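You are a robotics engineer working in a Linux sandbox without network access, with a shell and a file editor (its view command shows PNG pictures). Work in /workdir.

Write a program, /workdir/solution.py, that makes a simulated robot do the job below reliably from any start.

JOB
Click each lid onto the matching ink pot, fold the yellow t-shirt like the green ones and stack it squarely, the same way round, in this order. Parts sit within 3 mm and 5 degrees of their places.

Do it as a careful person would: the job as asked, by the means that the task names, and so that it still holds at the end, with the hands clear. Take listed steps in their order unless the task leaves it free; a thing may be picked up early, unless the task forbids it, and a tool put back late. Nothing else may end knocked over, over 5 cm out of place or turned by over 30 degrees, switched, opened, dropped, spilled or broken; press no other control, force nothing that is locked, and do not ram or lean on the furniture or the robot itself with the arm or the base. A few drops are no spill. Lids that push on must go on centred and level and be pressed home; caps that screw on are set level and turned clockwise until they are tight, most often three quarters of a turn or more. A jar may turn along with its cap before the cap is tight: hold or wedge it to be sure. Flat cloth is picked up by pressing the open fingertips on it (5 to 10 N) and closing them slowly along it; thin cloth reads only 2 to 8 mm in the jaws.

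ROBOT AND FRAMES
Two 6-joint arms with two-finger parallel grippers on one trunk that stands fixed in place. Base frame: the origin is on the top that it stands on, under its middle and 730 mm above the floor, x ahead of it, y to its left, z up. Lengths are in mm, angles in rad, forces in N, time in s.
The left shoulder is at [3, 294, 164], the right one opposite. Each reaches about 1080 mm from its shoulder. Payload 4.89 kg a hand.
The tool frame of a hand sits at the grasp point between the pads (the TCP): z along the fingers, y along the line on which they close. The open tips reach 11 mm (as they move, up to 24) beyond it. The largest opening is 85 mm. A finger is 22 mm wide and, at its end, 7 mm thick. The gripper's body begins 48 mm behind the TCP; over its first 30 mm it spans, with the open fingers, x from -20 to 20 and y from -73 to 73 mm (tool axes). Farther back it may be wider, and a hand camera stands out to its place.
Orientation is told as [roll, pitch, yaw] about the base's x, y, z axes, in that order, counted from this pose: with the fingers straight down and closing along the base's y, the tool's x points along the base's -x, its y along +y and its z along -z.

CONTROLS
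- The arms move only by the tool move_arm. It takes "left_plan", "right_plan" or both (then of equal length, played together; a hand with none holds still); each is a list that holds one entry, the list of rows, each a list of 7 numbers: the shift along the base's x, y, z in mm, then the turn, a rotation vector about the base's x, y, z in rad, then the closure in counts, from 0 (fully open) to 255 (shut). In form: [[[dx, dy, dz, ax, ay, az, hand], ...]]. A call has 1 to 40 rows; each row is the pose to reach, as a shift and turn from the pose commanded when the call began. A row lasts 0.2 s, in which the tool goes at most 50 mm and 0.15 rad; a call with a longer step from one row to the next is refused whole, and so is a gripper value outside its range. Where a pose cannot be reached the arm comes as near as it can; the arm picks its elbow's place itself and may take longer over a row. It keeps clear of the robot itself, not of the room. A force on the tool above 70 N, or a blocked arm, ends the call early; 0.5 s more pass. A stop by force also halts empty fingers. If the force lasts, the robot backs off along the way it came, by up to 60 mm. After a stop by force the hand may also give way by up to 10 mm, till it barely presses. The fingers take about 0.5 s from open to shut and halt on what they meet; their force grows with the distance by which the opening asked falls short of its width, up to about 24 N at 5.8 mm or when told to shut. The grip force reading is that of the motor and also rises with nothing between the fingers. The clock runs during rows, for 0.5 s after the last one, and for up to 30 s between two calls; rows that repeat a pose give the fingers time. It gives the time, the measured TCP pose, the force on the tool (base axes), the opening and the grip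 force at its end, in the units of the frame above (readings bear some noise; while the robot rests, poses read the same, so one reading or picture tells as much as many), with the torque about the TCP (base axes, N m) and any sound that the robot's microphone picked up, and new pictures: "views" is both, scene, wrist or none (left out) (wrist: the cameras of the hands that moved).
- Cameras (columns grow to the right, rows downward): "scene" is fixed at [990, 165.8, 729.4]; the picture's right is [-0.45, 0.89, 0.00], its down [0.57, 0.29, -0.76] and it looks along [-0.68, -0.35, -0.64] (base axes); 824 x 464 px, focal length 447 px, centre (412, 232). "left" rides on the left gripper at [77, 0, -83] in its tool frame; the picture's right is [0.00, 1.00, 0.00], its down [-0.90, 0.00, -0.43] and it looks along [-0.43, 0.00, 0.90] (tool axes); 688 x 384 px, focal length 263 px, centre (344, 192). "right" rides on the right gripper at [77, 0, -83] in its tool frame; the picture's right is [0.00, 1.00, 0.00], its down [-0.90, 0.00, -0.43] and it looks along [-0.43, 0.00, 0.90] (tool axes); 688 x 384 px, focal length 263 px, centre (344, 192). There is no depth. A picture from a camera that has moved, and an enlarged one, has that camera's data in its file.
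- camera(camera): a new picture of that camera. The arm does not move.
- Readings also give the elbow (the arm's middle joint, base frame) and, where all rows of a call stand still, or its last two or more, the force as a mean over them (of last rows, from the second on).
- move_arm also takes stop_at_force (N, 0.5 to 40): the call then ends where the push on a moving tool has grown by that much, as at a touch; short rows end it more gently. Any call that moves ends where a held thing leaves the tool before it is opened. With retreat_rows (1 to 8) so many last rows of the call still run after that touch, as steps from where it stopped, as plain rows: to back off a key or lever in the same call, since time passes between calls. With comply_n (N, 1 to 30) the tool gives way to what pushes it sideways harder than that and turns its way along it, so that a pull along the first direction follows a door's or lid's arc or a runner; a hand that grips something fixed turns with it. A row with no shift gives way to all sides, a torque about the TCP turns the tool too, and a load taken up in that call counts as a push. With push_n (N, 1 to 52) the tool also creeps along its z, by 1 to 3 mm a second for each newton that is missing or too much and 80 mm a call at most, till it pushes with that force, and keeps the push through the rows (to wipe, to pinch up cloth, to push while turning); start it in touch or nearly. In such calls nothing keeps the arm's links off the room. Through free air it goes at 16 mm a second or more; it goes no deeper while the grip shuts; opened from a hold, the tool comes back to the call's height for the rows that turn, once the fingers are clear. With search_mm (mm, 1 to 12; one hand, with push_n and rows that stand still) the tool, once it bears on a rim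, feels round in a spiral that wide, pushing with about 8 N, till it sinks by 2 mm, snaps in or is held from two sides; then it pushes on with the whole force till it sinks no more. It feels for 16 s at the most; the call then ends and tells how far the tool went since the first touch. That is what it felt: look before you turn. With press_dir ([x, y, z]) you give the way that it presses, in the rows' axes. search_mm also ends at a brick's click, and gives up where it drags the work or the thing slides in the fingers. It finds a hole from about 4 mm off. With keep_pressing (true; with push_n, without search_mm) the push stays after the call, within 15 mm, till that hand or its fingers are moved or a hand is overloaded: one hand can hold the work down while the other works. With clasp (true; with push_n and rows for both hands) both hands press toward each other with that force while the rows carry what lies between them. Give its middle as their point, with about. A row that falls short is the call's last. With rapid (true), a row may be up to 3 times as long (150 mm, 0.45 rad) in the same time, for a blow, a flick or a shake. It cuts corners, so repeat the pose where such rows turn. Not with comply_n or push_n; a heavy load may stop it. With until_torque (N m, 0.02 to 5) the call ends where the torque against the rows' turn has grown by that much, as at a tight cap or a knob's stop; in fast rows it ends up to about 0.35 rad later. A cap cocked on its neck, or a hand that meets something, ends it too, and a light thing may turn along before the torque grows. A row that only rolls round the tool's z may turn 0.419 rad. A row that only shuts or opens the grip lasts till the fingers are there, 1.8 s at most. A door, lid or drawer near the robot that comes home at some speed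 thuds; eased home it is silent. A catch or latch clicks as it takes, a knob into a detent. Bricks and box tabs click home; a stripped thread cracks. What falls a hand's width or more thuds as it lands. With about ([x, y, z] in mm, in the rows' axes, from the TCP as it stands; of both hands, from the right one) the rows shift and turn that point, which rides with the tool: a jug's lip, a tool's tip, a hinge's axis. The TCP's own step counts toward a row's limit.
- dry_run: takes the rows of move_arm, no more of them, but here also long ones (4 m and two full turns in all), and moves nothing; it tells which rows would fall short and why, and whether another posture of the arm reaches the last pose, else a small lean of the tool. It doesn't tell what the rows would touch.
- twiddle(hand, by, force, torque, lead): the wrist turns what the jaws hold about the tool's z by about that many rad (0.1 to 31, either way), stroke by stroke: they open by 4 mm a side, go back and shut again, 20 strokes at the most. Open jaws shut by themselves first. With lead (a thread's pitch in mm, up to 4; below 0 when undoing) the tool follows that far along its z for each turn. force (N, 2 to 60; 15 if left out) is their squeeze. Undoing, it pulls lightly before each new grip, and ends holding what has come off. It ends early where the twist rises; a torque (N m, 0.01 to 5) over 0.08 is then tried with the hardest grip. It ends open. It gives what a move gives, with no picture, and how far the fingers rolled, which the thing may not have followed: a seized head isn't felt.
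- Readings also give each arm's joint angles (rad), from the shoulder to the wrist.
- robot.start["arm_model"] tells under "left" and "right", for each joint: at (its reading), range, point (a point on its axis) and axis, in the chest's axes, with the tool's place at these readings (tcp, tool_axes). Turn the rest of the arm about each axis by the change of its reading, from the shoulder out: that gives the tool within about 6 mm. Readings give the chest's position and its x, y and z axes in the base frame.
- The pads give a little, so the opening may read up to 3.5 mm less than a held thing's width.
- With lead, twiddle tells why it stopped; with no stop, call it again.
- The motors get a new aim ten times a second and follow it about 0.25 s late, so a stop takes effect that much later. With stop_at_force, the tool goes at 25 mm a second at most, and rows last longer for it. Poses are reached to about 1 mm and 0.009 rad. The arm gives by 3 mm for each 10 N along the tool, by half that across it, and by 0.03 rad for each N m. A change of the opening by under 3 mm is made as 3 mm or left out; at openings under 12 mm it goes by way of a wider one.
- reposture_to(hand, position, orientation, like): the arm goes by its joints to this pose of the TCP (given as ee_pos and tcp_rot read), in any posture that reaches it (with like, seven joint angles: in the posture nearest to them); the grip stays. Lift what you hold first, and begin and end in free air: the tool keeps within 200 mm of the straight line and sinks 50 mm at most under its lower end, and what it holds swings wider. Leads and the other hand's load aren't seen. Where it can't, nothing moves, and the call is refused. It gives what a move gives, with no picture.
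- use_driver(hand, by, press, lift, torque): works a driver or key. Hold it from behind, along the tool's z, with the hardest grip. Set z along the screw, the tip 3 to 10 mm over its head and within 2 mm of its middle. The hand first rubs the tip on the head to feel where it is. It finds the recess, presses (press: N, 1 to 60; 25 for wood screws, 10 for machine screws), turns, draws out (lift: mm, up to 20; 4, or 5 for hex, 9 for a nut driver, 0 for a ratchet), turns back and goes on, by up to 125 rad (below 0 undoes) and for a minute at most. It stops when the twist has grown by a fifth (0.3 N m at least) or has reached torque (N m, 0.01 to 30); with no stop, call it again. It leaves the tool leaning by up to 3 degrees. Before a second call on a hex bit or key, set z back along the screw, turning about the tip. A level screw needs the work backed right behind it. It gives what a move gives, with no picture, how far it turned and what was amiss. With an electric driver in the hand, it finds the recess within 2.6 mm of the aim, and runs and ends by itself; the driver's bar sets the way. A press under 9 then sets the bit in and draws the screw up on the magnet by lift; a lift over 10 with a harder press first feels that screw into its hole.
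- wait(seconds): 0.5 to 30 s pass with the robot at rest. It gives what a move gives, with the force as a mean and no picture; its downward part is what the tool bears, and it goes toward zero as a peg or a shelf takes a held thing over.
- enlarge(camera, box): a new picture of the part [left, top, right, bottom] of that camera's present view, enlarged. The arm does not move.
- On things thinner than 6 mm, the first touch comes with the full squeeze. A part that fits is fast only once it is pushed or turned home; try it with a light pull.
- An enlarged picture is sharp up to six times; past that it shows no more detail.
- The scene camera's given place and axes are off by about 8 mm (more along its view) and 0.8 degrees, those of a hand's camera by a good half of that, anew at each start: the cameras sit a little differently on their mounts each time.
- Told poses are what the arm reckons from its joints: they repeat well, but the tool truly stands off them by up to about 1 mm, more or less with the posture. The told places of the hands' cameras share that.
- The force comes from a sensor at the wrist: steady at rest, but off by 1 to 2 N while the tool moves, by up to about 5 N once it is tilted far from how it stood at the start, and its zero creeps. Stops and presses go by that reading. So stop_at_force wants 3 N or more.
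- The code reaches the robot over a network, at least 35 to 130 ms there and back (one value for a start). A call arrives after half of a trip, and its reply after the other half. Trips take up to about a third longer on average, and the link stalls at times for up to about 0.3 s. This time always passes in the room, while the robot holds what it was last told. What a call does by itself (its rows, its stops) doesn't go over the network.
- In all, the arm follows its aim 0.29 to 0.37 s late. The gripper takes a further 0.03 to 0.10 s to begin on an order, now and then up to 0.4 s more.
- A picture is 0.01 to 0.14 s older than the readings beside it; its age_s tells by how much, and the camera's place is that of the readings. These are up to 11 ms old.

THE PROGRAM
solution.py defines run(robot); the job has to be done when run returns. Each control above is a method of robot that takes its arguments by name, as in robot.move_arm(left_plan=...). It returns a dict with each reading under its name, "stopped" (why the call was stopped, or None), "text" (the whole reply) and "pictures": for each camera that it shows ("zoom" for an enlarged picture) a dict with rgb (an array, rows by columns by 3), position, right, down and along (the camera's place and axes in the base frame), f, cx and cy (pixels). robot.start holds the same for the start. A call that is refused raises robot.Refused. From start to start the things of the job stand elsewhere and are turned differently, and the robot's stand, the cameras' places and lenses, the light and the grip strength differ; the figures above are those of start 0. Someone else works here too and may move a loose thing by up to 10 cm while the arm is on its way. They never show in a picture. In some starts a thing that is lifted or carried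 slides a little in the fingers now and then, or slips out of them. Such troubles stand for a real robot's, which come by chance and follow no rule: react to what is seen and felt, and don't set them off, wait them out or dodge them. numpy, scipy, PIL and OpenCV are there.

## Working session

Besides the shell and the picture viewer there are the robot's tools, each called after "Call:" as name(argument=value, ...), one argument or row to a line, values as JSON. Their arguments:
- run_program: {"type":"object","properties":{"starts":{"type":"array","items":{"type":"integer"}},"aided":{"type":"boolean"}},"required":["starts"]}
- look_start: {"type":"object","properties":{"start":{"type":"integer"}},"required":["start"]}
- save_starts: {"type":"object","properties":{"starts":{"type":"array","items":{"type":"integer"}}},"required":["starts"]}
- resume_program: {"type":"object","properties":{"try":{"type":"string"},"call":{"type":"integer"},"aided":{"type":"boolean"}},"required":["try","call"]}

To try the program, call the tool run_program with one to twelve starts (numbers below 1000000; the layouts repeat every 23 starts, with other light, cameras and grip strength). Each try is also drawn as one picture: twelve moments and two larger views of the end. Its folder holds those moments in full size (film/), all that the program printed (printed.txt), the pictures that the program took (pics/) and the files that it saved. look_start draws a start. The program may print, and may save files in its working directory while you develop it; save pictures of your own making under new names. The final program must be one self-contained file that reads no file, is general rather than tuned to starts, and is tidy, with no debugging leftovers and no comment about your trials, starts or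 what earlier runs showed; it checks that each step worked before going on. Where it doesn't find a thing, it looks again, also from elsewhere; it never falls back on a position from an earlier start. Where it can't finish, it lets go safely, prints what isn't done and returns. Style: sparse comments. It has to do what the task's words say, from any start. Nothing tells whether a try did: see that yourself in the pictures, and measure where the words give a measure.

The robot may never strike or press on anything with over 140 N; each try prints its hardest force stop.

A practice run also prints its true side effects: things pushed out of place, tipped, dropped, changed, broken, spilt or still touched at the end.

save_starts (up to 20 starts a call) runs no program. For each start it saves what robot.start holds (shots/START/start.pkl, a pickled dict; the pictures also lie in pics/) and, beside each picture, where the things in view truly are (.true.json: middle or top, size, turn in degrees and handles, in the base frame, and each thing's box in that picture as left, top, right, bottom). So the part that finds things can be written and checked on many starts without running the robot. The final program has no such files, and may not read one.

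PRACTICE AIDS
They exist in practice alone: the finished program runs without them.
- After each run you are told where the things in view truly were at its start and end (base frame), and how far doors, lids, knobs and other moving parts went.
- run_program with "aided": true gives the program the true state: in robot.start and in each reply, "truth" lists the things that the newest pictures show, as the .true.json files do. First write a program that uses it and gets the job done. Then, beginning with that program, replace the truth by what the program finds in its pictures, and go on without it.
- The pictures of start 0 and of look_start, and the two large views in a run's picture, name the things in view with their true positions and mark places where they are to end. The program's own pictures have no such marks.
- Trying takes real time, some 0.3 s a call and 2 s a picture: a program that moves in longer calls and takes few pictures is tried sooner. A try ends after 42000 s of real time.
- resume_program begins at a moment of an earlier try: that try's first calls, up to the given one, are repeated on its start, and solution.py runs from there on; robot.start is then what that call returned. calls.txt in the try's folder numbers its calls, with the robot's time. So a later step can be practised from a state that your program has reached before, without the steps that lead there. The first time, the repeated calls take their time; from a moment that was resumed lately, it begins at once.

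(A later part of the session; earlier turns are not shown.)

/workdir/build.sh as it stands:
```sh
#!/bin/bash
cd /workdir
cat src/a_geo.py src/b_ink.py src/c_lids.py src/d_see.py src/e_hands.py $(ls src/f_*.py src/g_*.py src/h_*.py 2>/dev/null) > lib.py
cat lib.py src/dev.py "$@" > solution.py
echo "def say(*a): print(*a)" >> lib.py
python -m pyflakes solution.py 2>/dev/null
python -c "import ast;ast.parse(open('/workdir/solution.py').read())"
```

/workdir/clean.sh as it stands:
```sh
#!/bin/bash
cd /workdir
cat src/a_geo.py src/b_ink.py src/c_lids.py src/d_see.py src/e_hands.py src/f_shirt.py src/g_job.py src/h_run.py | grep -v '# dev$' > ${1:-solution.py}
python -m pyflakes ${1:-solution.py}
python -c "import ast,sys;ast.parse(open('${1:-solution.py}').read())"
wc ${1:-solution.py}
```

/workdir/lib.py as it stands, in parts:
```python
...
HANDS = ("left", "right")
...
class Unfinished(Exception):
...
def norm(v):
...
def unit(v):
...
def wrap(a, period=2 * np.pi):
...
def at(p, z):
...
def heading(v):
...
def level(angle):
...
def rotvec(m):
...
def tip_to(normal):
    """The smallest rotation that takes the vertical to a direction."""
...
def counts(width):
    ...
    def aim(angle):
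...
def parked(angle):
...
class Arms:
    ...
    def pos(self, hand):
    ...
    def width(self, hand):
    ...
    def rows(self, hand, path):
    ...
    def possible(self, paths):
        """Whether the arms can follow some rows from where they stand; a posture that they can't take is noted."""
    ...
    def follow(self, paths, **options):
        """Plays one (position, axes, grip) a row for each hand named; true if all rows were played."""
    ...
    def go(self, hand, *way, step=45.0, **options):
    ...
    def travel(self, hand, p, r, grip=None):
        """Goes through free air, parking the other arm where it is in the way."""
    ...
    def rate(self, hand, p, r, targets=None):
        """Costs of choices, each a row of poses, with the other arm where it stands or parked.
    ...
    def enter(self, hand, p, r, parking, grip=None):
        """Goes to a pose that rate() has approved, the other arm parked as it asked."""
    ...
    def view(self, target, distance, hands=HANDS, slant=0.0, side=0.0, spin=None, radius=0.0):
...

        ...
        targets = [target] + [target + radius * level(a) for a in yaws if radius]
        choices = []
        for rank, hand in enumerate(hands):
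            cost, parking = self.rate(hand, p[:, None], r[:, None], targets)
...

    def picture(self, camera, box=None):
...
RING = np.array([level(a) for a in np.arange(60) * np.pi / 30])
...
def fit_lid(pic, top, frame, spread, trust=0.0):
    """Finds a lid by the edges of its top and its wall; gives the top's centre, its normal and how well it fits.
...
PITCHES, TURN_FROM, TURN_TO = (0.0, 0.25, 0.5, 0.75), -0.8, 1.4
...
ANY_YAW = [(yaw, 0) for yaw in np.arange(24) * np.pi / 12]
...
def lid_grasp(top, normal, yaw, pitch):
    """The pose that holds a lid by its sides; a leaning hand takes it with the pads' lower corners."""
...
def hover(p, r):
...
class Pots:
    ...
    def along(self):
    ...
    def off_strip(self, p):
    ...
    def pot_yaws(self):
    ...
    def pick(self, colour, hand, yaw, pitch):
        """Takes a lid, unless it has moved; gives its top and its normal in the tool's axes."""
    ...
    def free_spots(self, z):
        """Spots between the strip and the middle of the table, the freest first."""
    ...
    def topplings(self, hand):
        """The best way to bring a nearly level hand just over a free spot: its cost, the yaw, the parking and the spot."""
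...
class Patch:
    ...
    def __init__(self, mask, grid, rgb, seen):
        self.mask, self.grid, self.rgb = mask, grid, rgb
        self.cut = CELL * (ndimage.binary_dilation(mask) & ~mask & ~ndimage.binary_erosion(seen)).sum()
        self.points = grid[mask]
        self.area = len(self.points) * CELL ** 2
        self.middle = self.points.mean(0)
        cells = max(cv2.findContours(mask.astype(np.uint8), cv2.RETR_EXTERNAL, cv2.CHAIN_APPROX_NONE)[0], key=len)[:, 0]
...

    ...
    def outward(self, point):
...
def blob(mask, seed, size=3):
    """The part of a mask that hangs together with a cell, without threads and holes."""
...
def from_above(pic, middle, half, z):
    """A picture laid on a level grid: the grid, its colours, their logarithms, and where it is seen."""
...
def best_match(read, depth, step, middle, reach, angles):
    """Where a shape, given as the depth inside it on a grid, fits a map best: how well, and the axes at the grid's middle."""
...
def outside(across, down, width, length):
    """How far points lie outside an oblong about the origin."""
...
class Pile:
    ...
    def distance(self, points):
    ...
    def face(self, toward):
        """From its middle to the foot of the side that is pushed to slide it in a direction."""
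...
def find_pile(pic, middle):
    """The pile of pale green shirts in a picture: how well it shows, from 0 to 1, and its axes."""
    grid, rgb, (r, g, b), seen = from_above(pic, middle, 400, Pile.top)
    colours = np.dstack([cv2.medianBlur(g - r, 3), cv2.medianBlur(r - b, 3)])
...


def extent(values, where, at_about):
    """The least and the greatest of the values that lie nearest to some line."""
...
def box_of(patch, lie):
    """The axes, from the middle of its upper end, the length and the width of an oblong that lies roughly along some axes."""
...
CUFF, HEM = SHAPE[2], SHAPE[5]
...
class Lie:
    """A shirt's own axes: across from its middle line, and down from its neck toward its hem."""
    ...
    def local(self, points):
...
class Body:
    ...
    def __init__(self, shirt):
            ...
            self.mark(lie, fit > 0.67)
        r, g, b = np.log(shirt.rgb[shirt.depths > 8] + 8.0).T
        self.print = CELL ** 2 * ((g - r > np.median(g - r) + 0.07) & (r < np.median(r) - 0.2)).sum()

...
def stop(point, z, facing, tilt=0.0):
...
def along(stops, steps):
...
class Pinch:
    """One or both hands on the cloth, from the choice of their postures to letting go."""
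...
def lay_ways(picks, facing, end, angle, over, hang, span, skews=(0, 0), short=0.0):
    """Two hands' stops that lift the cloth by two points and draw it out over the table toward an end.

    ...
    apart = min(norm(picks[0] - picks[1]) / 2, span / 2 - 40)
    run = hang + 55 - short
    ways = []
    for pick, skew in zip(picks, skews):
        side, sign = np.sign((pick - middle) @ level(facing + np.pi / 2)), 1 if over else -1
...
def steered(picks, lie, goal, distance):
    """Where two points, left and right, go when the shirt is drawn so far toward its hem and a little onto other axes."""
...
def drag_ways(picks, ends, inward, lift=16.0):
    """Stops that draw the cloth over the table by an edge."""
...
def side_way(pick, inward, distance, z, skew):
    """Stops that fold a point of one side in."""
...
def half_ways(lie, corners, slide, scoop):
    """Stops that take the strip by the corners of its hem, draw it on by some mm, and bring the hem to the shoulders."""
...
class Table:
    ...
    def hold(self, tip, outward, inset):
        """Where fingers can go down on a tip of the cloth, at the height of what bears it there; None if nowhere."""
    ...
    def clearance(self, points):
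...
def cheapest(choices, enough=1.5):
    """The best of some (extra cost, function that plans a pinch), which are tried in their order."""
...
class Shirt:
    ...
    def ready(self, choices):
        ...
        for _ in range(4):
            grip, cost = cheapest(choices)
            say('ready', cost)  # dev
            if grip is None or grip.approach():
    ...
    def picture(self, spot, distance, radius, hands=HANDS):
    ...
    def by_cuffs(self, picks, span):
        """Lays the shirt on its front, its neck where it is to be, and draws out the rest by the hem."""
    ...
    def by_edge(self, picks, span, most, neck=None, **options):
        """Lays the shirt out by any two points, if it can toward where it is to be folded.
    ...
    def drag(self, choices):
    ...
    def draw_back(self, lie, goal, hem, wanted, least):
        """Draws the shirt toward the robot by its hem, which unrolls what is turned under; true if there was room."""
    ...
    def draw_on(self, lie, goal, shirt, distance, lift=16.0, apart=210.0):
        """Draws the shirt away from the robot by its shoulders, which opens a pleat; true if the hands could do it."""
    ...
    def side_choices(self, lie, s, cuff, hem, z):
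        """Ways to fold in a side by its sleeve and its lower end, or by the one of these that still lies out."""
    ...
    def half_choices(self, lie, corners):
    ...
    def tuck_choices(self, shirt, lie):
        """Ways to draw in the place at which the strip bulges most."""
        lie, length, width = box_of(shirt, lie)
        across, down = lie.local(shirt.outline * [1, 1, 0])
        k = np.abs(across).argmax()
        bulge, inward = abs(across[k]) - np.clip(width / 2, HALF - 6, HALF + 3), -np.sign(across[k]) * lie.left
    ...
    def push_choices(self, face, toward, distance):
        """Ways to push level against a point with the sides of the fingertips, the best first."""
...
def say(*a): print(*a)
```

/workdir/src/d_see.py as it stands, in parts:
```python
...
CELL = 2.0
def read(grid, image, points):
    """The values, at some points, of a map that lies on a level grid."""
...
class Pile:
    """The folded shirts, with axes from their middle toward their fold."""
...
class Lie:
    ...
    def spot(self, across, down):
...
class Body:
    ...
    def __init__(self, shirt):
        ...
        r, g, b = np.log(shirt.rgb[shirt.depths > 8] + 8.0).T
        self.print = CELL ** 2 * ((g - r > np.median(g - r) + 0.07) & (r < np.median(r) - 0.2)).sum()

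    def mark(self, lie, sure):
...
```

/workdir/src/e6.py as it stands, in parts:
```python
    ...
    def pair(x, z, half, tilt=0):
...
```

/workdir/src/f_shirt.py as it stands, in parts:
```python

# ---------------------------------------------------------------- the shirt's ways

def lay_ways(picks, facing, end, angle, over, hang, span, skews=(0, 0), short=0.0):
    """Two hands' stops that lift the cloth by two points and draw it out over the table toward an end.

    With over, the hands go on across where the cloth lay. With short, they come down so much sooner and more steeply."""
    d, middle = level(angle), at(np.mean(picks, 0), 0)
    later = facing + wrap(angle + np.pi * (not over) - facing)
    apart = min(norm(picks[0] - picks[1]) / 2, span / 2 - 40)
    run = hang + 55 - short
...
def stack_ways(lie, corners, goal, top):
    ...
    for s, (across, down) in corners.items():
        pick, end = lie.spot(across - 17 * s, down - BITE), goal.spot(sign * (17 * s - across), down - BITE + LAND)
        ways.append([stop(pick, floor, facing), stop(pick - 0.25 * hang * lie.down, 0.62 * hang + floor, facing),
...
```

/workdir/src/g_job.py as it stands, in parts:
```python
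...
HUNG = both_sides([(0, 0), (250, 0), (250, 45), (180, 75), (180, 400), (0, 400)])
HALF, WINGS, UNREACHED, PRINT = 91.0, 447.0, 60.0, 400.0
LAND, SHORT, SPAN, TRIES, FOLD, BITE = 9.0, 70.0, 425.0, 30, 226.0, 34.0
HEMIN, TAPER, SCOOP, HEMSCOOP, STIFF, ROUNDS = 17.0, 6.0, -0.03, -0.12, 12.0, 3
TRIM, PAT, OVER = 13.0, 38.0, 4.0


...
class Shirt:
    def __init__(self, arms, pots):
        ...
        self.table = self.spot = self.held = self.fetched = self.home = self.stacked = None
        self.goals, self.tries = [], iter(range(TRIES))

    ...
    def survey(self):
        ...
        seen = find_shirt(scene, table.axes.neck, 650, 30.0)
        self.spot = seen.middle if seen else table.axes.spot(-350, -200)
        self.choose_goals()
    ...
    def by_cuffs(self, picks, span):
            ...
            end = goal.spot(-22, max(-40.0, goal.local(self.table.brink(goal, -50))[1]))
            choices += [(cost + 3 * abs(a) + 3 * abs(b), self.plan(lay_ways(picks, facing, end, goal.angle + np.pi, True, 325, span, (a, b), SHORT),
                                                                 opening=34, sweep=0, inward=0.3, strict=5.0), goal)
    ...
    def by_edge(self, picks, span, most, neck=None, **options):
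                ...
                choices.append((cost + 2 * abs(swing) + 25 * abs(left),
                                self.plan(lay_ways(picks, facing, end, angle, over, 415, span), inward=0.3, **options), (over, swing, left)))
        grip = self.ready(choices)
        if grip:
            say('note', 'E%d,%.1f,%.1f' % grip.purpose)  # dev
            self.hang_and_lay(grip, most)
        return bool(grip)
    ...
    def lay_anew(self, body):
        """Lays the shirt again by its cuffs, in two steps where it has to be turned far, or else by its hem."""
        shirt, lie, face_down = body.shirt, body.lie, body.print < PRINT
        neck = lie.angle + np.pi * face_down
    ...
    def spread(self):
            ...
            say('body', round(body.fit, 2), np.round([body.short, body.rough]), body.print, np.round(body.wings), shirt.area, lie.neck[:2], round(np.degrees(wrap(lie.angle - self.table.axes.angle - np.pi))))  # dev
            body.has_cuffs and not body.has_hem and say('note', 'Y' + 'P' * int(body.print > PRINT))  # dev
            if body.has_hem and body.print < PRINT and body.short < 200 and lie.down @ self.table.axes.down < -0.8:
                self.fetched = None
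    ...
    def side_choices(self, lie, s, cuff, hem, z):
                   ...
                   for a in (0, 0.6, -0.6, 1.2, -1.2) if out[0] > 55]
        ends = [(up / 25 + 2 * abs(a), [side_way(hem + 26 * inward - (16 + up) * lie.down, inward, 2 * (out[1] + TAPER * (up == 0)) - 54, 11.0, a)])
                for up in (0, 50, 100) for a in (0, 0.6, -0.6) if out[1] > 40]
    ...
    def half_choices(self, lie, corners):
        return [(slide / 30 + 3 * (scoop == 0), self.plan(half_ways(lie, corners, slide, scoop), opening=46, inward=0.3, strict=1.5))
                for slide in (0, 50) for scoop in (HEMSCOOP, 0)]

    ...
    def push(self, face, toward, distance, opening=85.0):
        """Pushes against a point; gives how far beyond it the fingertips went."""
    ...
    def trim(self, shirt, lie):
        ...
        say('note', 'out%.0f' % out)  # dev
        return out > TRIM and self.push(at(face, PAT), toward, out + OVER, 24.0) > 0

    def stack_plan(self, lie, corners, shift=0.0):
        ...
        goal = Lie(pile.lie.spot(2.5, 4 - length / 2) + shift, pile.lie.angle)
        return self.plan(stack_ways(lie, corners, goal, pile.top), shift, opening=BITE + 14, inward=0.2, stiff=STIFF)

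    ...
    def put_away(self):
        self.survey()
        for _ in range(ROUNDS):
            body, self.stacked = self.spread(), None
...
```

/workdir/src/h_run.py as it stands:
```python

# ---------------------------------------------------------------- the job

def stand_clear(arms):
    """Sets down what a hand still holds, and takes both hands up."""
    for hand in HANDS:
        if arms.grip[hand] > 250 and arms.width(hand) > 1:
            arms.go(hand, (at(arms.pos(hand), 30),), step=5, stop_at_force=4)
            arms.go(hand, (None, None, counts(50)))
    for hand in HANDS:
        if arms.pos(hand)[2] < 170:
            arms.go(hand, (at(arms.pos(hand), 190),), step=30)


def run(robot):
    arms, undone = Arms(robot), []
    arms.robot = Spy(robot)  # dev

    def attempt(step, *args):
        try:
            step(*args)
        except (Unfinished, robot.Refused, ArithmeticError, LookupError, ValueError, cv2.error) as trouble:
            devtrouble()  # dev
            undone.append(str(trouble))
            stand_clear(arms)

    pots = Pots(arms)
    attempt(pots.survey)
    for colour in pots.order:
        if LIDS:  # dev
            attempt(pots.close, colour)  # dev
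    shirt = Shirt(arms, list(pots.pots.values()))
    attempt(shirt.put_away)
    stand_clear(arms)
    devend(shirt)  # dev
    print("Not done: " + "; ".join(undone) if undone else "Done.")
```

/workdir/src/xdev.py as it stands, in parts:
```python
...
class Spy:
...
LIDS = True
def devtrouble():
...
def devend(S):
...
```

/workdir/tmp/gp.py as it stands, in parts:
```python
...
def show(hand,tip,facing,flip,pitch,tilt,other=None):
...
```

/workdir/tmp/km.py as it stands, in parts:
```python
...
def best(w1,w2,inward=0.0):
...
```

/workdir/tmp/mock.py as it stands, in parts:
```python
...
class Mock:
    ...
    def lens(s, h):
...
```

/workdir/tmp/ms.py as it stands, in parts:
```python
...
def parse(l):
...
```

```bash
cd /workdir && python - <<'E'
import re
def sub(f, pairs):
    s = open('src/'+f).read()
    for a, b in pairs:
        assert s.count(a) >= 1, (f, a)
        s = s.replace(a, b)
    open('src/'+f, 'w').write(s)

sub('g_job.py', [
('''HALF, WINGS, UNREACHED, PRINT = 91.0, 447.0, 60.0, 400.0
LAND, SHORT, SPAN, TRIES, FOLD, BITE = 9.0, 70.0, 425.0, 30, 226.0, 34.0
HEMIN, TAPER, SCOOP, HEMSCOOP, STIFF, ROUNDS = 17.0, 6.0, -0.03, -0.12, 12.0, 3
TRIM, PAT, OVER = 13.0, 38.0, 4.0
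''', '''OUT_OF_REACH = 60.0
SPREADING_TRIES, FOLDING_TRIES = 30, 3
'''),
('range(TRIES)', 'range(SPREADING_TRIES)'), ('range(ROUNDS)', 'range(FOLDING_TRIES)'),
('UNREACHED', 'OUT_OF_REACH'),
('(a, b), SHORT)', '(a, b), short=70.0)'),
('TAPER * (up == 0)', '6 * (up == 0)'),
('(HEMSCOOP, 0)', '(-0.12, 0)'),
('stiff=STIFF', 'stiff=12.0'),
('out > TRIM and self.push(at(face, PAT), toward, out + OVER, 24.0) > 0', 'out > 13 and self.push(at(face, Pile.top - 4), toward, out + 4, opening=24.0) > 0'),
('shirt, lie, face_down = body.shirt, body.lie, body.print < PRINT', 'shirt, lie, face_down = body.shirt, body.lie, not body.shows_print'),
('body.has_hem and body.print < PRINT and', 'body.has_hem and not body.shows_print and'),
("int(body.print > PRINT)", "int(body.shows_print)"),
(', inward=0.3, **options), (over, swing, left)))', ', inward=0.3, **options)))'),
("            say('note', 'E%d,%.1f,%.1f' % grip.purpose)  # dev\n", "            say('note', 'E')  # dev\n"),
('seen.middle if seen else table.axes.spot(-350, -200)', 'seen.middle if seen else table.axes.neck'),
('WINGS', 'CUFF_SPAN'),
])
sub('f_shirt.py', [
('''# ---------------------------------------------------------------- the shirt's ways

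''', '''# ---------------------------------------------------------------- the shirt's ways

HALF, FOLD = 91.0, 226.0  # how far the creases lie from the shirt's middle line and from its neck
CUFF_SPAN = 447.0
BITE, INSET = 34.0, 17.0  # how far from the end and from the side a corner is pinched
SCOOP = -0.03


'''),
('HEMIN', 'INSET'), ('down - BITE + LAND', 'down - BITE + 9'),
('across - 17 * s', 'across - INSET * s'), ('(17 * s - across)', '(INSET * s - across)'),
])
sub('d_see.py', [
('''        self.print = CELL ** 2 * ((g - r > np.median(g - r) + 0.07) & (r < np.median(r) - 0.2)).sum()
''', '''        ink = (g - r > np.median(g - r) + 0.07) & (r < np.median(r) - 0.2)
        self.shows_print = CELL ** 2 * ink.sum() >= 400
        self.print = CELL ** 2 * ink.sum()  # dev
'''),
])
open('src/h_run.py','w').write('''

# ---------------------------------------------------------------- the job

def stand_clear(arms):
    """Sets down what a hand still holds, and takes both hands up."""
    for hand in HANDS:
        if arms.grip[hand] > 250 and arms.width(hand) > 1:
            arms.go(hand, (at(arms.pos(hand), 30),), step=5, stop_at_force=4)
            arms.go(hand, (None, None, counts(50)))
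    for hand in HANDS:
        if arms.pos(hand)[2] < 170:
            arms.go(hand, (at(arms.pos(hand), 190),), step=30)


def run(robot):
    arms, undone = Arms(robot), []
    arms.robot = Spy(robot)  # dev

    def attempt(what, step, *args):
        try:
            step(*args)
        except Exception as trouble:
            devtrouble()  # dev
            undone.append(f"{what} ({trouble})")
            stand_clear(arms)

    pots = Pots(arms)
    attempt("the lids", pots.survey)
    for colour in pots.order:
        if not LIDS: break  # dev
        attempt(f"the {colour} lid", pots.close, colour)
    shirt = Shirt(arms, list(pots.pots.values()))
    attempt("the shirt", shirt.put_away)
    stand_clear(arms)
    devend(shirt)  # dev
    print("Not done: " + "; ".join(undone) if undone else "Done.")
''')
E
cat > tmp/lint.py <<'E'
import ast, sys, builtins, symtable, collections, re
src = open(sys.argv[1]).read(); tree = ast.parse(src)
top = symtable.symtable(src, 'x', 'exec')
defined = {s.get_name() for s in top.get_symbols() if s.is_assigned() or s.is_imported() or s.is_namespace()}
used = collections.Counter()
def walk(t):
    for s in t.get_symbols():
        if s.is_global() and s.is_referenced():
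            used[s.get_name()] += 1
            if s.get_name() not in defined and not hasattr(builtins, s.get_name()): print('undefined', s.get_name(), t.get_name())
    for c in t.get_children(): walk(c)
walk(top)
print('unused globals', sorted(defined - set(used)))
for fn in ast.walk(tree):
    if isinstance(fn, ast.FunctionDef):
        st = {n.id for n in ast.walk(fn) if isinstance(n, ast.Name) and isinstance(n.ctx, ast.Store)} | {a.arg for a in fn.args.args}
        ld = {n.id for n in ast.walk(fn) if isinstance(n, ast.Name) and isinstance(n.ctx, ast.Load)}
        u = st - ld - {'_', 'self'}
        if u: print('unused local', fn.name, u)
attrs_l = {n.attr for n in ast.walk(tree) if isinstance(n, ast.Attribute) and isinstance(n.ctx, ast.Load)}
attrs_s = {n.attr for n in ast.walk(tree) if isinstance(n, ast.Attribute) and isinstance(n.ctx, ast.Store)}
meths = {f.name for c in ast.walk(tree) if isinstance(c, ast.ClassDef) for f in c.body if isinstance(f, ast.FunctionDef)}
print('unused attrs', attrs_s - attrs_l, 'unused methods', meths - attrs_l - {'__init__'})
print('long', sum(len(l) > 120 for l in src.splitlines()))
E
./clean.sh tmp/clean.py 2>&1 | tail -1; python tmp/lint.py tmp/clean.py; for f in a_geo b_ink c_lids d_see e_hands f_shirt g_job; do awk -v f=$f 'length>120 && !/# dev$/ {print f":"NR":"$0}' src/$f.py; done
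```

```text
  2402  16744 125182 tmp/clean.py
unused globals ['LEANS', 'run']
unused local find_pile {'rgb'}
unused local __init__ {'b'}
unused local ready {'cost'}
unused local bundle {'length', 'width'}
unused attrs {'area', 'mask'} unused methods set()
long 76
a_geo:75:    return np.array([[1 - x * x / (1 + z), -x * y / (1 + z), x], [-x * y / (1 + z), 1 - y * y / (1 + z), y], [-x, -y, z]])
a_geo:238:        via = middle + (parked(0) - middle) * rng.random((150, 1)) * [0, 1, 1, 1, 1, 0] + rng.normal(0, spread, (150, 6))
a_geo:377:            if norm(self.aim[hand][0] - goals[hand][0]) > 3 or norm(rotvec(self.aim[hand][1] @ goals[hand][1].T)) > 0.03 or goals[hand][2] not in (None, self.grip[hand]):
a_geo:438:        tips += [tip_to(Z * np.cos(a) + level(b) * np.sin(a)) for a in (0.25, 0.5, 0.75) for b in np.arange(8) * np.pi / 4]
a_geo:468:        size = np.clip(263 * half / max((target - lens["position"]) @ lens["along"], 50), 32, 192) * np.array([688 / 384, 1])
b_ink:29:    return cv2.remap(image, pixels[..., 0] - 0.5, pixels[..., 1] - 0.5, cv2.INTER_LINEAR, borderMode=cv2.BORDER_REPLICATE)
b_ink:76:        return np.r_[weights * np.sign(off) * soft * np.sqrt(np.log1p((off / soft) ** 2)), x * [0.01, 0.01, 0.3, trust, trust]]
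b_ink:124:        x = np.vstack([best, np.repeat(best, 600 // keep, 0) + rng.normal(0, 1, (600, 5)) * step * rng.random((600, 1))])
b_ink:195:        return np.r_[np.ravel(off) / 0.25, np.array(spacing) / 0.5, x[:8] / [5, 5, 5, 0.01, 0.01, 0.01, 0.02, 0.04], x[8:] / 15]
c_lids:7:STUDY = ((0.1, 0, 0), (0.45, -2.1, -1.2), (0.45, 0, 0), (0.45, 2.1, 1.2), (0.5, 3.1, 0), (0.3, 1, -0.6), (0.3, -1, 2), (0.2, 2, -2))
c_lids:78:        self.lids.update({colour: (at(p, 14), Z) for (kind, colour), p in true.items() if kind == "lid" and keys.count((kind, colour)) > 1})
c_lids:113:        top, normal, merit = max((fit_lid(pic, g, np.eye(3), np.array([8, 8, 5, 0.4, 0.4])) for g in guesses), key=lambda f: f[2])
c_lids:158:        corners = np.array([p + r @ [x, s * y, z] for x in (-11, 0, 11) for s in (-1, 1) for y, z in ((26, 21), (34, 21), (40, 0))])
c_lids:165:        cost, parking = self.arms.rate(hand, np.array([[hover(p, r), p] for p, r in poses]), np.array([[r] for _, r in poses]))
c_lids:170:        return [(heading(self.along()) + flip + off, 2 * off ** 2) for flip in (0, np.pi) for off in (0, -0.3, 0.3, -0.6, 0.6)]
c_lids:187:                    onward = self.topplings(hand) if self.upturned else self.set_downs(hand, self.pots[colour] + 3 * Z, Z, pitch, self.pot_yaws())
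c_lids:247:        spots = [at(middle + d * level(heading([450, -150] - middle[:2]) + a), z) for d in (130, 180, 240) for a in (0, 0.5, -0.5)]
c_lids:248:        return sorted(spots, key=lambda s: -min([70, self.off_strip(s)] + [norm((s - top)[:2]) for top, _ in self.lids.values()]))
c_lids:264:        """The best way to bring a nearly level hand just over a free spot: its cost, the yaw, the parking and the spot."""
c_lids:265:        return min(((*self.set_downs(hand, spot, Z, TURN_TO, ANY_YAW), spot) for spot in self.free_spots(64)[:7]), key=lambda way: way[0])
c_lids:328:            _, yaw, parking = self.set_downs(hand, self.pots[colour] + 3 * Z, self.normal, pitch, yaws[attempt // 2::1 + attempt // 2])
c_lids:378:        """Presses a seated lid home, measuring it anew where it has not clicked; false if it has to be taken up again."""
d_see:54:    return sorted((pair for pair in combinations(tips, 2) if 200 < norm(pair[0][0] - pair[1][0]) < 490), key=merit, reverse=True)
d_see:87:        mask = blob(cv2.morphologyEx(mask.astype(np.uint8), cv2.MORPH_CLOSE, cv2.getStructuringElement(cv2.MORPH_ELLIPSE, (41, 41))), seed)
d_see:108:    """The far edges of the mat, which is about so far ahead along some axes, and of the table: their axes and distances."""
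d_see:125:    """Where a shape, given as the depth inside it on a grid, fits a map best: how well, and the axes at the grid's middle."""
d_see:170:        fit, lie = best_match(partial(read, grid, like), -outside(across, down - 7, 181, 206), step, lie.neck, reach, lie.angle + turns)
d_see:194:    """The axes, from the middle of its upper end, the length and the width of an oblong that lies roughly along some axes."""
d_see:250:    """Where the line of neck and shoulders fits the upper edge of some cells, across and down, and how much of it is missing."""
d_see:265:    """Where the bowed seam of the collar's front has its middle, near the start of some axes; None if it does not show."""
d_see:270:    match = (read(shirt.grid, seam, middles[:, None] + 54 * bow) - read(shirt.grid, seam, middles[:, None] + 61 * bow)).mean(1)
d_see:288:    fit, lie = best_match(lambda points: shirt.depth(points) > 0, depth, 4, shirt.middle, 220, np.arange(72) * np.pi / 36)
d_see:309:    """What an outline tells of the shirt: whether its hem and its cuffs show, where, and how much of its length is missing."""
d_see:319:            lie = Lie(lie.spot(0, np.median([extent(down, across, u)[1] for u in range(-125, 126, 50)]) - HEM[1]), lie.angle)
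d_see:343:FINGER = np.array([(215, 228), (254, 228), (254, 275), (225, 358), (180, 384), (0, 384), (0, 365), (40, 332), (125, 315), (170, 270)])
d_see:357:                rim = centre + 1.1 * radius * np.array([np.cos(t) * u + np.sin(t) * np.cross(ray, u) for t in np.arange(10) * np.pi / 5])
e_hands:19:    return np.array([stop(start + (end - start) * (1 - np.cos(np.pi * u)) / 2, rise * np.sin(np.pi * u) + z * u, facing, tilt * u)
e_hands:43:    """How a hand has to stand off when open, so that its lower tip keeps its height and, with sweep, one tip its place."""
e_hands:103:        for (a, k, body), (b, j, beside) in sorted(((a, b) for a in first for b in second), key=lambda ab: ab[0][0] + ab[1][0]):
e_hands:146:            arms.follow({h: [(p + depth * Z, r, grip) for (p, r, _), grip in zip(path, grips)] for h, path in rows.items()},
e_hands:237:    return min((Pinch(arms, dict(zip(order, ways)), things, **options) for order in orders), key=lambda choice: choice.cost)
f_shirt:14:    With over, the hands go on across where the cloth lay. With short, they come down so much sooner and more steeply."""
f_shirt:24:        ways.append([stop(pick, pick[2], facing + skew), stop((pick + middle + apart * first) / 2, 0.45 * hang, facing + skew / 2),
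f_shirt:25:                     stop((middle + end - run * d) / 2 + side * apart * level(mid + np.pi / 2), hang + 20, mid, 0.15 * sign),
f_shirt:28:                       ((0, hang + 30, 0.3), (35, hang - 5, 0.3), (110, hang - 55, 0.3), (hang - 75, 145, 0.3), (run, 12, 0.6)))])
f_shirt:33:    """Where two points, left and right, go when the shirt is drawn so far toward its hem and a little onto other axes."""
f_shirt:36:    swing = np.clip(wrap(heading(goal.left) - heading(half)), -0.4 * abs(distance) / norm(half), 0.4 * abs(distance) / norm(half))
f_shirt:66:    """Stops that take the strip by the corners of its hem, draw it on by some mm, and bring the hem to the shoulders."""
f_shirt:76:    """Stops that lift the folded shirt by its fold and draw it over the pile, its neck to come where some axes begin."""
f_shirt:80:    drawn = ((hang + 48, hang + top + 10, 0), (hang + 48, hang - 10, 0.1), (hang + 25, hang - 30, 0.15), (hang - 15, hang + top - 90, 0.25),
f_shirt:97:        self.axes, self.pots, self.front, self.pile = Lie(middle, angle), np.array(pots).reshape(-1, 3), self.width / 2, None
f_shirt:118:        spare = [self.front - 8 - ahead, ahead + self.width / 2 + 260, self.length / 2 + 35 - across, self.length / 2 + 60 + across,
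f_shirt:148:        excess = np.max([np.max(reach, 0) - 880, 310 - np.min(reach, 0), 60 - self.clearance(spots), 290 - norm(spots - middle)], 0)
g_job:53:            pic = self.picture(self.spot, distance + 40 * attempt, radius + 25 * attempt, HANDS[::1 if attempt % 2 else -1])
g_job:120:        cost, at_worst = (cheapest(self.half_choices(lie, {s: (s * (HALF + more / 2), HEM[1] + more) for s in (1, -1)}))[1]
g_job:125:                cost += cheapest(self.side_choices(lie, s, lie.spot(s * CUFF[0], CUFF[1]), lie.spot(s * HEM[0], HEM[1]), 14.0), 3)[1]
g_job:146:                way = [stop(pick, floor, first), stop(near, floor + 64, first), stop(via, floor + 80, (first + last) / 2), stop(goal, 12, last)]
g_job:181:            choices += [(cost + 3 * abs(a) + 3 * abs(b), self.plan(lay_ways(picks, facing, end, goal.angle + np.pi, True, 325, span, (a, b), short=70.0),
g_job:201:        neck is, if known, the way in which its neck would point if it were laid on its front with no turn of the hands."""
g_job:209:            left = wrap(angle - self.goals[0][1].angle, np.pi) / 5 if neck is None else wrap(neck + swing - self.goals[0][1].angle - np.pi)
g_job:237:                if self.by_edge([table.hold(*tip[:2], 20) for tip in pair], np.clip(norm(pair[0][0] - pair[1][0]), 300, 430), 450, opening=46, sweep=0):
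g_job:252:        ends = {d: steered(picks, lie, goal, d) + np.outer([2, -2], goal.left) for d in np.arange(wanted, min(wanted, least) - 1, -20)}
g_job:263:        return distance > 15 and self.drag([(extra, drag_ways(picks, steered(picks, lie, goal, -share * distance), lie.down, lift))
g_job:285:            return behind > 18 and draw_on(behind) or (behind < -18 or excess > 12) and draw_back(-behind if behind < -18 else 120, 20)
g_job:289:            return ahead > 0.7 * wanted and draw_on(max(wanted, behind), lift) or draw_back(max(wanted + 10 - ahead, 40), 30)
g_job:297:        cuffs = [self.table.hold(body.cuff[s], shirt.outward(body.cuff[s]), 22) for s in ((-1, 1) if face_down else (1, -1))]
g_job:299:            if self.by_cuffs(cuffs, CUFF_SPAN + 15) or self.by_edge(cuffs, CUFF_SPAN, CUFF_SPAN, neck, opening=36, sweep=0):
g_job:337:        ends = [(up / 25 + 2 * abs(a), [side_way(hem + 26 * inward - (16 + up) * lie.down, inward, 2 * (out[1] + 6 * (up == 0)) - 54, 11.0, a)])
g_job:344:        return [(slide / 30 + 3 * (scoop == 0), self.plan(half_ways(lie, corners, slide, scoop), opening=46, inward=0.3, strict=1.5))
g_job:355:        return [(2 * abs(a), self.plan([side_way(pick, inward, 2 * bulge + 4, 18.0, a)])) for a in (0, 0.6, -0.6) if bulge > 12]
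g_job:424:            way = np.array([p + u * toward + z * Z for u, z in ((-30, 110), (-22, 0), (distance / 2, 0), (distance, 0), (distance - 25, 110))])
g_job:435:            if arms.enter(hand, way[0], r, parking, counts(opening)) and arms.possible({hand: [(p, r, 0.0) for p in way[1:]]}):
g_job:479:        for extra, back, over in sorted((u / 130 + v / 70 + (v > 0), v, u) for u in (0, *range(60, 461, 20)) for v in range(0, 271, 30)):
g_job:485:            for start, shift in ((pile.lie.neck, first), (end - second, second), (end, -second), (end - second, -first)):
g_job:487:                    cost += min((choice[0] for choice in self.push_choices(start + pile.face(unit(shift)), unit(shift), norm(shift))), default=np.inf) / 2
g_job:527:        shape = max(*np.abs(size - [width, length]) / 25, out / 15, 2 if collar is None else abs(lie.local(collar)[0]) / 32)
```

```bash
cd /workdir && cp tmp/clean.py tmp/clean_before.py && cat > tmp/rewrap.py <<'E'
def edit(f, new):
    lines = open('src/' + f + '.py').read().split('\n')
    for key, text in new.items():
        a, b = key if isinstance(key, tuple) else (key, key)
        lines[a - 1] = text.strip('\n')
        for k in range(a, b): lines[k] = None
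    open('src/' + f + '.py', 'w').write('\n'.join(l for l in lines if l is not None))

edit('a_geo', {
75: '''
    return np.array([[1 - x * x / (1 + z), -x * y / (1 + z), x],
                     [-x * y / (1 + z), 1 - y * y / (1 + z), y],
                     [-x, -y, z]])''',
238: '''
        via = middle + (parked(0) - middle) * rng.random((150, 1)) * [0, 1, 1, 1, 1, 0]
        via = via + rng.normal(0, spread, (150, 6))''',
(377, 379): '''
            (p, r, grip), (p0, r0) = goals[hand], self.aim[hand]
            there = norm(p0 - p) <= 3 and norm(rotvec(r0 @ r.T)) <= 0.03 and grip in (None, self.grip[hand])
            if not (there or self.travel(hand, p, r, grip)):
                return False''',
438: '''
        tips += [tip_to(Z * np.cos(a) + level(b) * np.sin(a))
                 for a in (0.25, 0.5, 0.75) for b in np.arange(8) * np.pi / 4]''',
468: '''
        depth = max((target - lens["position"]) @ lens["along"], 50)
        size = np.clip(263 * half / depth, 32, 192) * np.array([688 / 384, 1])''',
})
edit('b_ink', {
(28, 29): '''
    pixels = pixels.astype(np.float32) - 0.5
    return cv2.remap(image, pixels[..., 0], pixels[..., 1], cv2.INTER_LINEAR, borderMode=cv2.BORDER_REPLICATE)''',
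76: '''
        robust = weights * np.sign(off) * soft * np.sqrt(np.log1p((off / soft) ** 2))
        return np.r_[robust, x * [0.01, 0.01, 0.3, trust, trust]]''',
124: '''
        scatter = rng.normal(0, 1, (600, 5)) * step * rng.random((600, 1))
        x = np.vstack([best, np.repeat(best, 600 // keep, 0) + scatter])''',
195: '''
        prior = np.r_[x[:8] / [5, 5, 5, 0.01, 0.01, 0.01, 0.02, 0.04], x[8:] / 15]
        return np.r_[np.ravel(off) / 0.25, np.array(spacing) / 0.5, prior]''',
})
edit('c_lids', {
7: '''
STUDY = ((0.1, 0, 0), (0.45, -2.1, -1.2), (0.45, 0, 0), (0.45, 2.1, 1.2),  # slant, side and spin of each view
         (0.5, 3.1, 0), (0.3, 1, -0.6), (0.3, -1, 2), (0.2, 2, -2))''',
78: '''
        self.lids.update({colour: (at(p, 14), Z) for (kind, colour), p in true.items()
                          if kind == "lid" and keys.count((kind, colour)) > 1})''',
113: '''
        fits = [fit_lid(pic, g, np.eye(3), np.array([8, 8, 5, 0.4, 0.4])) for g in guesses]
        top, normal, merit = max(fits, key=lambda f: f[2])''',
158: '''
        corners = np.array([p + r @ [x, s * y, z]
                            for x in (-11, 0, 11) for s in (-1, 1) for y, z in ((26, 21), (34, 21), (40, 0))])''',
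(162, 165): '''
    def rate_grasps(self, hand, poses):
        ways, axes = np.array([[hover(p, r), p] for p, r in poses]), np.array([[r] for _, r in poses])
        return self.arms.rate(hand, ways, axes)

    def set_downs(self, hand, top, normal, pitch, yaws):
        """The best way to bring a held lid to a place: its cost, the yaw and the other arm's parking."""
        cost, parking = self.rate_grasps(hand, [lid_grasp(top, normal, yaw, pitch) for yaw, _ in yaws])''',
170: '''
        return [(heading(self.along()) + flip + off, 2 * off ** 2)
                for flip in (0, np.pi) for off in (0, -0.3, 0.3, -0.6, 0.6)]''',
(179, 180): '''
                cost, parking = self.rate_grasps(hand, poses)''',
187: '''
                    if self.upturned:
                        onward = self.topplings(hand)
                    else:
                        onward = self.set_downs(hand, self.pots[colour] + 3 * Z, Z, pitch, self.pot_yaws())''',
(247, 248): '''
        inward = heading([450, -150] - middle[:2])
        spots = [at(middle + d * level(inward + a), z) for d in (130, 180, 240) for a in (0, 0.5, -0.5)]
        lids = [top for top, _ in self.lids.values()]
        return sorted(spots, key=lambda s: -min(70, self.off_strip(s), *(norm((s - top)[:2]) for top in lids)))''',
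(264, 265): '''
        """The best way to bring a nearly level hand just over a free spot: its cost, yaw, parking and spot."""
        ways = [(*self.set_downs(hand, spot, Z, TURN_TO, ANY_YAW), spot) for spot in self.free_spots(64)[:7]]
        return min(ways, key=lambda way: way[0])''',
(327, 328): '''
            yaws = self.pot_yaws()[attempt // 2::1 + attempt // 2]
            _, yaw, parking = self.set_downs(hand, self.pots[colour] + 3 * Z, self.normal, pitch, yaws)''',
378: '''
        """Presses a seated lid home, measuring it anew if it has not clicked; false if it must be taken up again."""''',
})
edit('d_see', {
54: '''
    pairs = [pair for pair in combinations(tips, 2) if 200 < norm(pair[0][0] - pair[1][0]) < 490]
    return sorted(pairs, key=merit, reverse=True)''',
87: '''
        disc = cv2.getStructuringElement(cv2.MORPH_ELLIPSE, (41, 41))
        mask = blob(cv2.morphologyEx(mask.astype(np.uint8), cv2.MORPH_CLOSE, disc), seed)''',
108: '''
    """The far edges of the mat, which is about so far along some axes, and of the table: direction and distances."""''',
125: '''
    """How well a shape, given as the depth inside it on a grid, can fit a map, and the axes at the grid's middle."""''',
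170: '''
        depth = -outside(across, down - 7, 181, 206)
        fit, lie = best_match(partial(read, grid, like), depth, step, lie.neck, reach, lie.angle + turns)''',
194: '''
    """The axes at the upper end, the length and the width of an oblong that lies roughly along some axes."""''',
250: '''
    """Where neck and shoulders fit the upper edge of some cells, across and down, and how much of them is missing."""''',
265: '''
    """The middle of the bowed seam at the collar's front, near the start of some axes; None if it does not show."""''',
270: '''
    on, beside = (read(shirt.grid, seam, middles[:, None] + radius * bow) for radius in (54, 61))
    match = (on - beside).mean(1)''',
288: '''
    angles = np.arange(72) * np.pi / 36
    fit, lie = best_match(lambda points: shirt.depth(points) > 0, depth, 4, shirt.middle, 220, angles)''',
309: '''
    """What an outline tells of the shirt: whether and where hem and cuffs show, and how much length is missing."""''',
319: '''
            hem = np.median([extent(down, across, u)[1] for u in range(-125, 126, 50)])
            lie = Lie(lie.spot(0, hem - HEM[1]), lie.angle)''',
343: '''
FINGER = np.array([(215, 228), (254, 228), (254, 275), (225, 358), (180, 384),
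                   (0, 384), (0, 365), (40, 332), (125, 315), (170, 270)])''',
357: '''
                rim = centre + 1.1 * radius * (RING[::6, :2] @ [u, np.cross(ray, u)])''',
})
edit('e_hands', {
(19, 20): '''
    return np.array([stop(start + (end - start) * (1 - np.cos(np.pi * u)) / 2, rise * np.sin(np.pi * u) + z * u,
                          facing, tilt * u) for u in np.linspace(0, 1, 7)])''',
43: '''
    """How an open hand stands off so that its lower tip keeps its height and, with sweep, one tip its place."""''',
103: '''
        for (a, k, body), (b, j, beside) in sorted(product(first, second), key=lambda ab: ab[0][0] + ab[1][0]):''',
(146, 147): '''
            paths = {h: [(p + depth * Z, r, grip) for (p, r, _), grip in zip(path, grips)] for h, path in rows.items()}
            arms.follow(paths, push_n=push, press_dir=[0.0, 0.0, -1.0])''',
237: '''
    choices = [Pinch(arms, dict(zip(order, ways)), things, **options) for order in orders]
    return min(choices, key=lambda choice: choice.cost)''',
})
edit('f_shirt', {
14: '''
    With over, the hands go on across where the cloth lay. With short, they come down so much sooner and steeper."""''',
(24, 28): '''
        ways.append([
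            stop(pick, pick[2], facing + skew),
            stop((pick + middle + apart * first) / 2, 0.45 * hang, facing + skew / 2),
            stop((middle + end - run * d) / 2 + side * apart * level(mid + np.pi / 2), hang + 20, mid, 0.15 * sign),
            stop(end - run * d + apart * across, hang + 30, later, 0.3 * sign),
            *(stop(end + (s - run) * d + span / 2 * across, z, later, tilt * sign) for s, z, tilt in drawn)])''',
33: '''
    """Where a left and a right point go when the shirt is drawn so far toward its hem and a little onto a goal."""''',
36: '''
    most = 0.4 * abs(distance) / norm(half)
    swing = np.clip(wrap(heading(goal.left) - heading(half)), -most, most)''',
66: '''
    """Stops that take the strip by the hem's corners, draw it on by some mm, and bring the hem to the shoulders."""''',
76: '''
    """Stops that lift the folded shirt by its fold and draw it over the pile, with its neck onto a goal."""''',
(80, 81): '''
    drawn = ((hang + 48, hang + top + 10, 0), (hang + 48, hang - 10, 0.1), (hang + 25, hang - 30, 0.15),
             (hang - 15, hang + top - 90, 0.25), (0.45 * hang, top + 75, 0.45), (20, top + 26, 0.6), (0, top + 13, 0.6))''',
97: '''
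        self.axes, self.front = Lie(middle, angle), self.width / 2
        self.pots, self.pile = np.array(pots).reshape(-1, 3), None''',
(118, 119): '''
        spare = [self.front - 8 - ahead, ahead + self.width / 2 + 260,
                 self.length / 2 + 35 - across, self.length / 2 + 60 + across,
                 self.pile.distance(points) - 20, norm(points[..., :2]) - 75]''',
148: '''
        excess = np.max([np.max(reach, 0) - 880, 310 - np.min(reach, 0),
                         60 - self.clearance(spots), 290 - norm(spots - middle)], 0)''',
})
edit('g_job', {
53: '''
            hands = HANDS if attempt % 2 else HANDS[::-1]
            pic = self.picture(self.spot, distance + 40 * attempt, radius + 25 * attempt, hands)''',
(120, 121): '''
        hems = [{s: (s * (HALF + more / 2), HEM[1] + more) for s in (1, -1)} for more in (0, 14)]
        cost, at_worst = (cheapest(self.half_choices(lie, corners))[1] for corners in hems)''',
125: '''
                cuff, hem = lie.spot(s * CUFF[0], CUFF[1]), lie.spot(s * HEM[0], HEM[1])
                cost += cheapest(self.side_choices(lie, s, cuff, hem, 14.0), 3)[1]''',
146: '''
                way = [stop(pick, floor, first), stop(near, floor + 64, first),
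                       stop(via, floor + 80, (first + last) / 2), stop(goal, 12, last)]''',
(181, 183): '''
            for a, b in product((0, 0.6, -0.6), (0, 0.7, -0.7)):
                ways = lay_ways(picks, facing, end, goal.angle + np.pi, True, 325, span, (a, b), short=70.0)
                plan = self.plan(ways, opening=34, sweep=0, inward=0.3, strict=5.0)
                choices.append((cost + 3 * abs(a) + 3 * abs(b), plan, goal))''',
201: '''
        neck is, if known, where its neck would point if it were laid on its front with no turn of the hands."""''',
(209, 212): '''
            off = wrap(angle - best.angle, np.pi) / 5 if neck is None else wrap(neck + swing - best.angle - np.pi)
            if abs(swing) < 2.2:
                ways = lay_ways(picks, facing, end, angle, over, 415, span)
                choices.append((cost + 2 * abs(swing) + 25 * abs(off), self.plan(ways, inward=0.3, **options)))''',
237: '''
                picks = [table.hold(*tip[:2], 20) for tip in pair]
                if self.by_edge(picks, np.clip(norm(pair[0][0] - pair[1][0]), 300, 430), 450, opening=46, sweep=0):''',
252: '''
        ends = {d: steered(picks, lie, goal, d) + np.outer([2, -2], goal.left)
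                for d in np.arange(wanted, min(wanted, least) - 1, -20)}''',
(263, 264): '''
        ends = [(extra, steered(picks, lie, goal, -share * distance)) for extra, share in ((0, 1), (6, 0.7))]
        return distance > 15 and self.drag([(extra, drag_ways(picks, end, lie.down, lift)) for extra, end in ends])''',
285: '''
            if behind < -18:
                return draw_back(-behind, 20)
            return behind > 18 and draw_on(behind) or excess > 12 and draw_back(120, 20)''',
289: '''
            drawn = ahead > 0.7 * wanted and draw_on(max(wanted, behind), lift)
            return drawn or draw_back(max(wanted + 10 - ahead, 40), 30)''',
297: '''
        sides = (-1, 1) if face_down else (1, -1)
        cuffs = [self.table.hold(body.cuff[s], shirt.outward(body.cuff[s]), 22) for s in sides]''',
299: '''
            if (self.by_cuffs(cuffs, CUFF_SPAN + 15)
                    or self.by_edge(cuffs, CUFF_SPAN, CUFF_SPAN, neck, opening=36, sweep=0)):''',
(337, 338): '''
        ends = [(up / 25 + 2 * abs(a),
                 [side_way(hem + 26 * inward - (16 + up) * lie.down, inward, 2 * out[1] - less, 11.0, a)])
                for up, less in ((0, 42), (50, 54), (100, 54)) for a in (0, 0.6, -0.6) if out[1] > 40]''',
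344: '''
        return [(slide / 30 + 3 * (scoop == 0),
                 self.plan(half_ways(lie, corners, slide, scoop), opening=46, inward=0.3, strict=1.5))''',
355: '''
        return [(2 * abs(a), self.plan([side_way(pick, inward, 2 * bulge + 4, 18.0, a)]))
                for a in (0, 0.6, -0.6) if bulge > 12]''',
424: '''
            steps = ((-30, 110), (-22, 0), (distance / 2, 0), (distance, 0), (distance - 25, 110))
            way = np.array([p + u * toward + z * Z for u, z in steps])''',
435: '''
            if (arms.enter(hand, way[0], r, parking, counts(opening))
                    and arms.possible({hand: [(p, r, 0.0) for p in way[1:]]})):''',
479: '''
        shifts = product((0, *range(60, 461, 20)), range(0, 271, 30))
        for extra, back, over in sorted((u / 130 + v / 70 + (v > 0), v, u) for u, v in shifts):''',
(485, 487): '''
            for start, shift in zip((pile.lie.neck, end - second, end, end - second), (first, second, -second, -first)):
                if cost < least and norm(shift) > 0:
                    pushes = self.push_choices(start + pile.face(unit(shift)), unit(shift), norm(shift))
                    cost += pushes[0][0] / 2 if pushes else np.inf''',
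527: '''
        aside = 2 if collar is None else abs(lie.local(collar)[0]) / 32
        shape = max(*np.abs(size - [width, length]) / 25, out / 15, aside)''',
})
def sub(f, pairs):
    s = open('src/'+f+'.py').read()
    for a, b in pairs:
        assert s.count(a) == 1, (f, a, s.count(a))
        s = s.replace(a, b)
    open('src/'+f+'.py', 'w').write(s)
sub('f_shirt', [('''    run = hang + 55 - short
''', '''    run = hang + 55 - short
    drawn = ((0, hang + 30, 0.3), (35, hang - 5, 0.3), (110, hang - 55, 0.3), (hang - 75, 145, 0.3), (run, 12, 0.6))
''')])
sub('g_job', [('''        choices = []
        for (cost, end, angle), over''', '''        choices, best = [], self.goals[0][1]
        for (cost, end, angle), over'''),
("            grip, cost = cheapest(choices)\n            say('ready', cost)  # dev", "            grip, _ = cheapest(choices)\n            say('ready', _)  # dev"),
("""        lie, length, width = box_of(shirt, lie)
        lie = Lie(lie.spot(0, 8.0), lie.angle)
        say('bundle', length, width,""", """        _, length, width = box_of(shirt, lie)  # dev
        lie = box_of(shirt, lie)[0]
        lie = Lie(lie.spot(0, 8.0), lie.angle)
        say('bundle', length, width,"""),
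])
sub('d_see', [("        self.mask, self.grid, self.rgb = mask, grid, rgb\n", "        self.grid, self.rgb = grid, rgb\n        self.mask = mask  # dev\n"),
("        self.area = len(self.points) * CELL ** 2\n", "        self.area = len(self.points) * CELL ** 2  # dev\n"),
("    grid, rgb, (r, g, b), seen = from_above(pic, middle, 400, Pile.top)", "    grid, _, (r, g, b), seen = from_above(pic, middle, 400, Pile.top)"),
("        r, g, b = np.log(shirt.rgb[shirt.depths > 8] + 8.0).T", "        r, g, _ = np.log(shirt.rgb[shirt.depths > 8] + 8.0).T")])
E
cp -r src old/src_prewrap && python tmp/rewrap.py && ./clean.sh tmp/clean.py 2>&1 | tail -1; python tmp/lint.py tmp/clean.py; diff tmp/clean_before.py tmp/clean.py | grep '^<' | awk 'length<=122'; awk 'length>120' tmp/clean.py
```

```text
  2456  16805 125952 tmp/clean.py
unused globals ['LEANS', 'run']
unused attrs set() unused methods set()
long 0
<                 if not self.travel(hand, *goals[hand]):
<                     return False
<     pixels = pixels.astype(np.float32)
<         poses = [lid_grasp(top, normal, yaw, pitch) for yaw, _ in yaws]
<                 cost, parking = self.arms.rate(hand, np.array([[hover(p, r), p] for p, r in poses]),
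<                                                np.array([[r] for _, r in poses]))
<             yaws = self.pot_yaws()
<         self.mask, self.grid, self.rgb = mask, grid, rgb
<         self.area = len(self.points) * CELL ** 2
<     grid, rgb, (r, g, b), seen = from_above(pic, middle, 400, Pile.top)
<         r, g, b = np.log(shirt.rgb[shirt.depths > 8] + 8.0).T
<                      for u in np.linspace(0, 1, 7)])
<                         push_n=push, press_dir=[0.0, 0.0, -1.0])
<                      stop(end - run * d + apart * across, hang + 30, later, 0.3 * sign),
<                      *(stop(end + (s - run) * d + span / 2 * across, z, later, t * sign) for s, z, t in
<              (0.45 * hang, top + 75, 0.45), (20, top + 26, 0.6), (0, top + 13, 0.6))
<             grip, cost = cheapest(choices)
<                           for more in (0, 14))
<                                                                  opening=34, sweep=0, inward=0.3, strict=5.0), goal)
<                         for a in (0, 0.6, -0.6) for b in (0, 0.7, -0.7)]
<         choices = []
<                 choices.append((cost + 2 * abs(swing) + 25 * abs(left),
<                                 self.plan(lay_ways(picks, facing, end, angle, over, 415, span), inward=0.3, **options)))
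<                                             for extra, share in ((0, 1), (6, 0.7))])
<                 for up in (0, 50, 100) for a in (0, 0.6, -0.6) if out[1] > 40]
<         lie, length, width = box_of(shirt, lie)
```

```bash
cd /workdir && sed -i '/pyflakes/d' clean.sh && ./build.sh src/xdev.py && cd tmp && timeout 550 python mk.py "[3]" | tail -30 | cut -c1-200; cd .. && ./clean.sh && grep -n "say(\|dev\b\|snap(" solution.py | head; grep -n "#" solution.py | cut -c1-140
```

```text
== 3 [ 375. -238.] 17.6@[ 562. -237.]/166 18.4@[ 575. -280.]/159 20.5@[ 525. -279.]/159 63.8@[ 599. -171.]/180
  t78 fetch 2.4 cuffs 18.2 span 447 T [ 551. -212.] draw 244 4.3 lie [ 496. -196.] 166.0 0.6 -> [ 553. -229.] sides 1.1 4.2 inf half 3.8 moves 4.5 [  0.   0.  -7. 200.] 2.9 [[0.6, 0.6, 0.5], [0.0, 0.0
  2456  16805 125952 solution.py
24:# ---------------------------------------------------------------- geometry
106:# ---------------------------------------------------------------- the arms' shape
112:# base, shoulder, upper arm, elbow, forearm, three wrist links, knuckles, camera, fingers
260:# ---------------------------------------------------------------- moving and looking
478:# ---------------------------------------------------------------- seeing lids and pots
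481:# a lid is told by its top face, a pot by the inner edge of its rim
679:# ---------------------------------------------------------------- closing the pots
683:STUDY = ((0.1, 0, 0), (0.45, -2.1, -1.2), (0.45, 0, 0), (0.45, 2.1, 1.2),  # slant, side and spin of each view
1089:# ---------------------------------------------------------------- seeing cloth
1452:# ---------------------------------------------------------------- handling cloth
1453:# A stop on a hand's way is (x, y, z, facing, tilt): where the fingertips are, the direction along which they close,
1454:# and how far the fingers point back against that direction.
1455:# A style is (flip, pitch at the pinch, pitch afterwards, share of the tilt that is made).
1688:# ---------------------------------------------------------------- the shirt's ways
1690:HALF, FOLD = 91.0, 226.0  # how far the creases lie from the shirt's middle line and from its neck
1692:BITE, INSET = 34.0, 17.0  # how far from the end and from the side a corner is pinched
1856:# ---------------------------------------------------------------- the shirt
1894:    # looking
1978:    # spreading
2176:    # folding
2212:                # where only the upper ply is caught, the lower one lags behind
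2263:    # stacking
2426:# ---------------------------------------------------------------- the job
```

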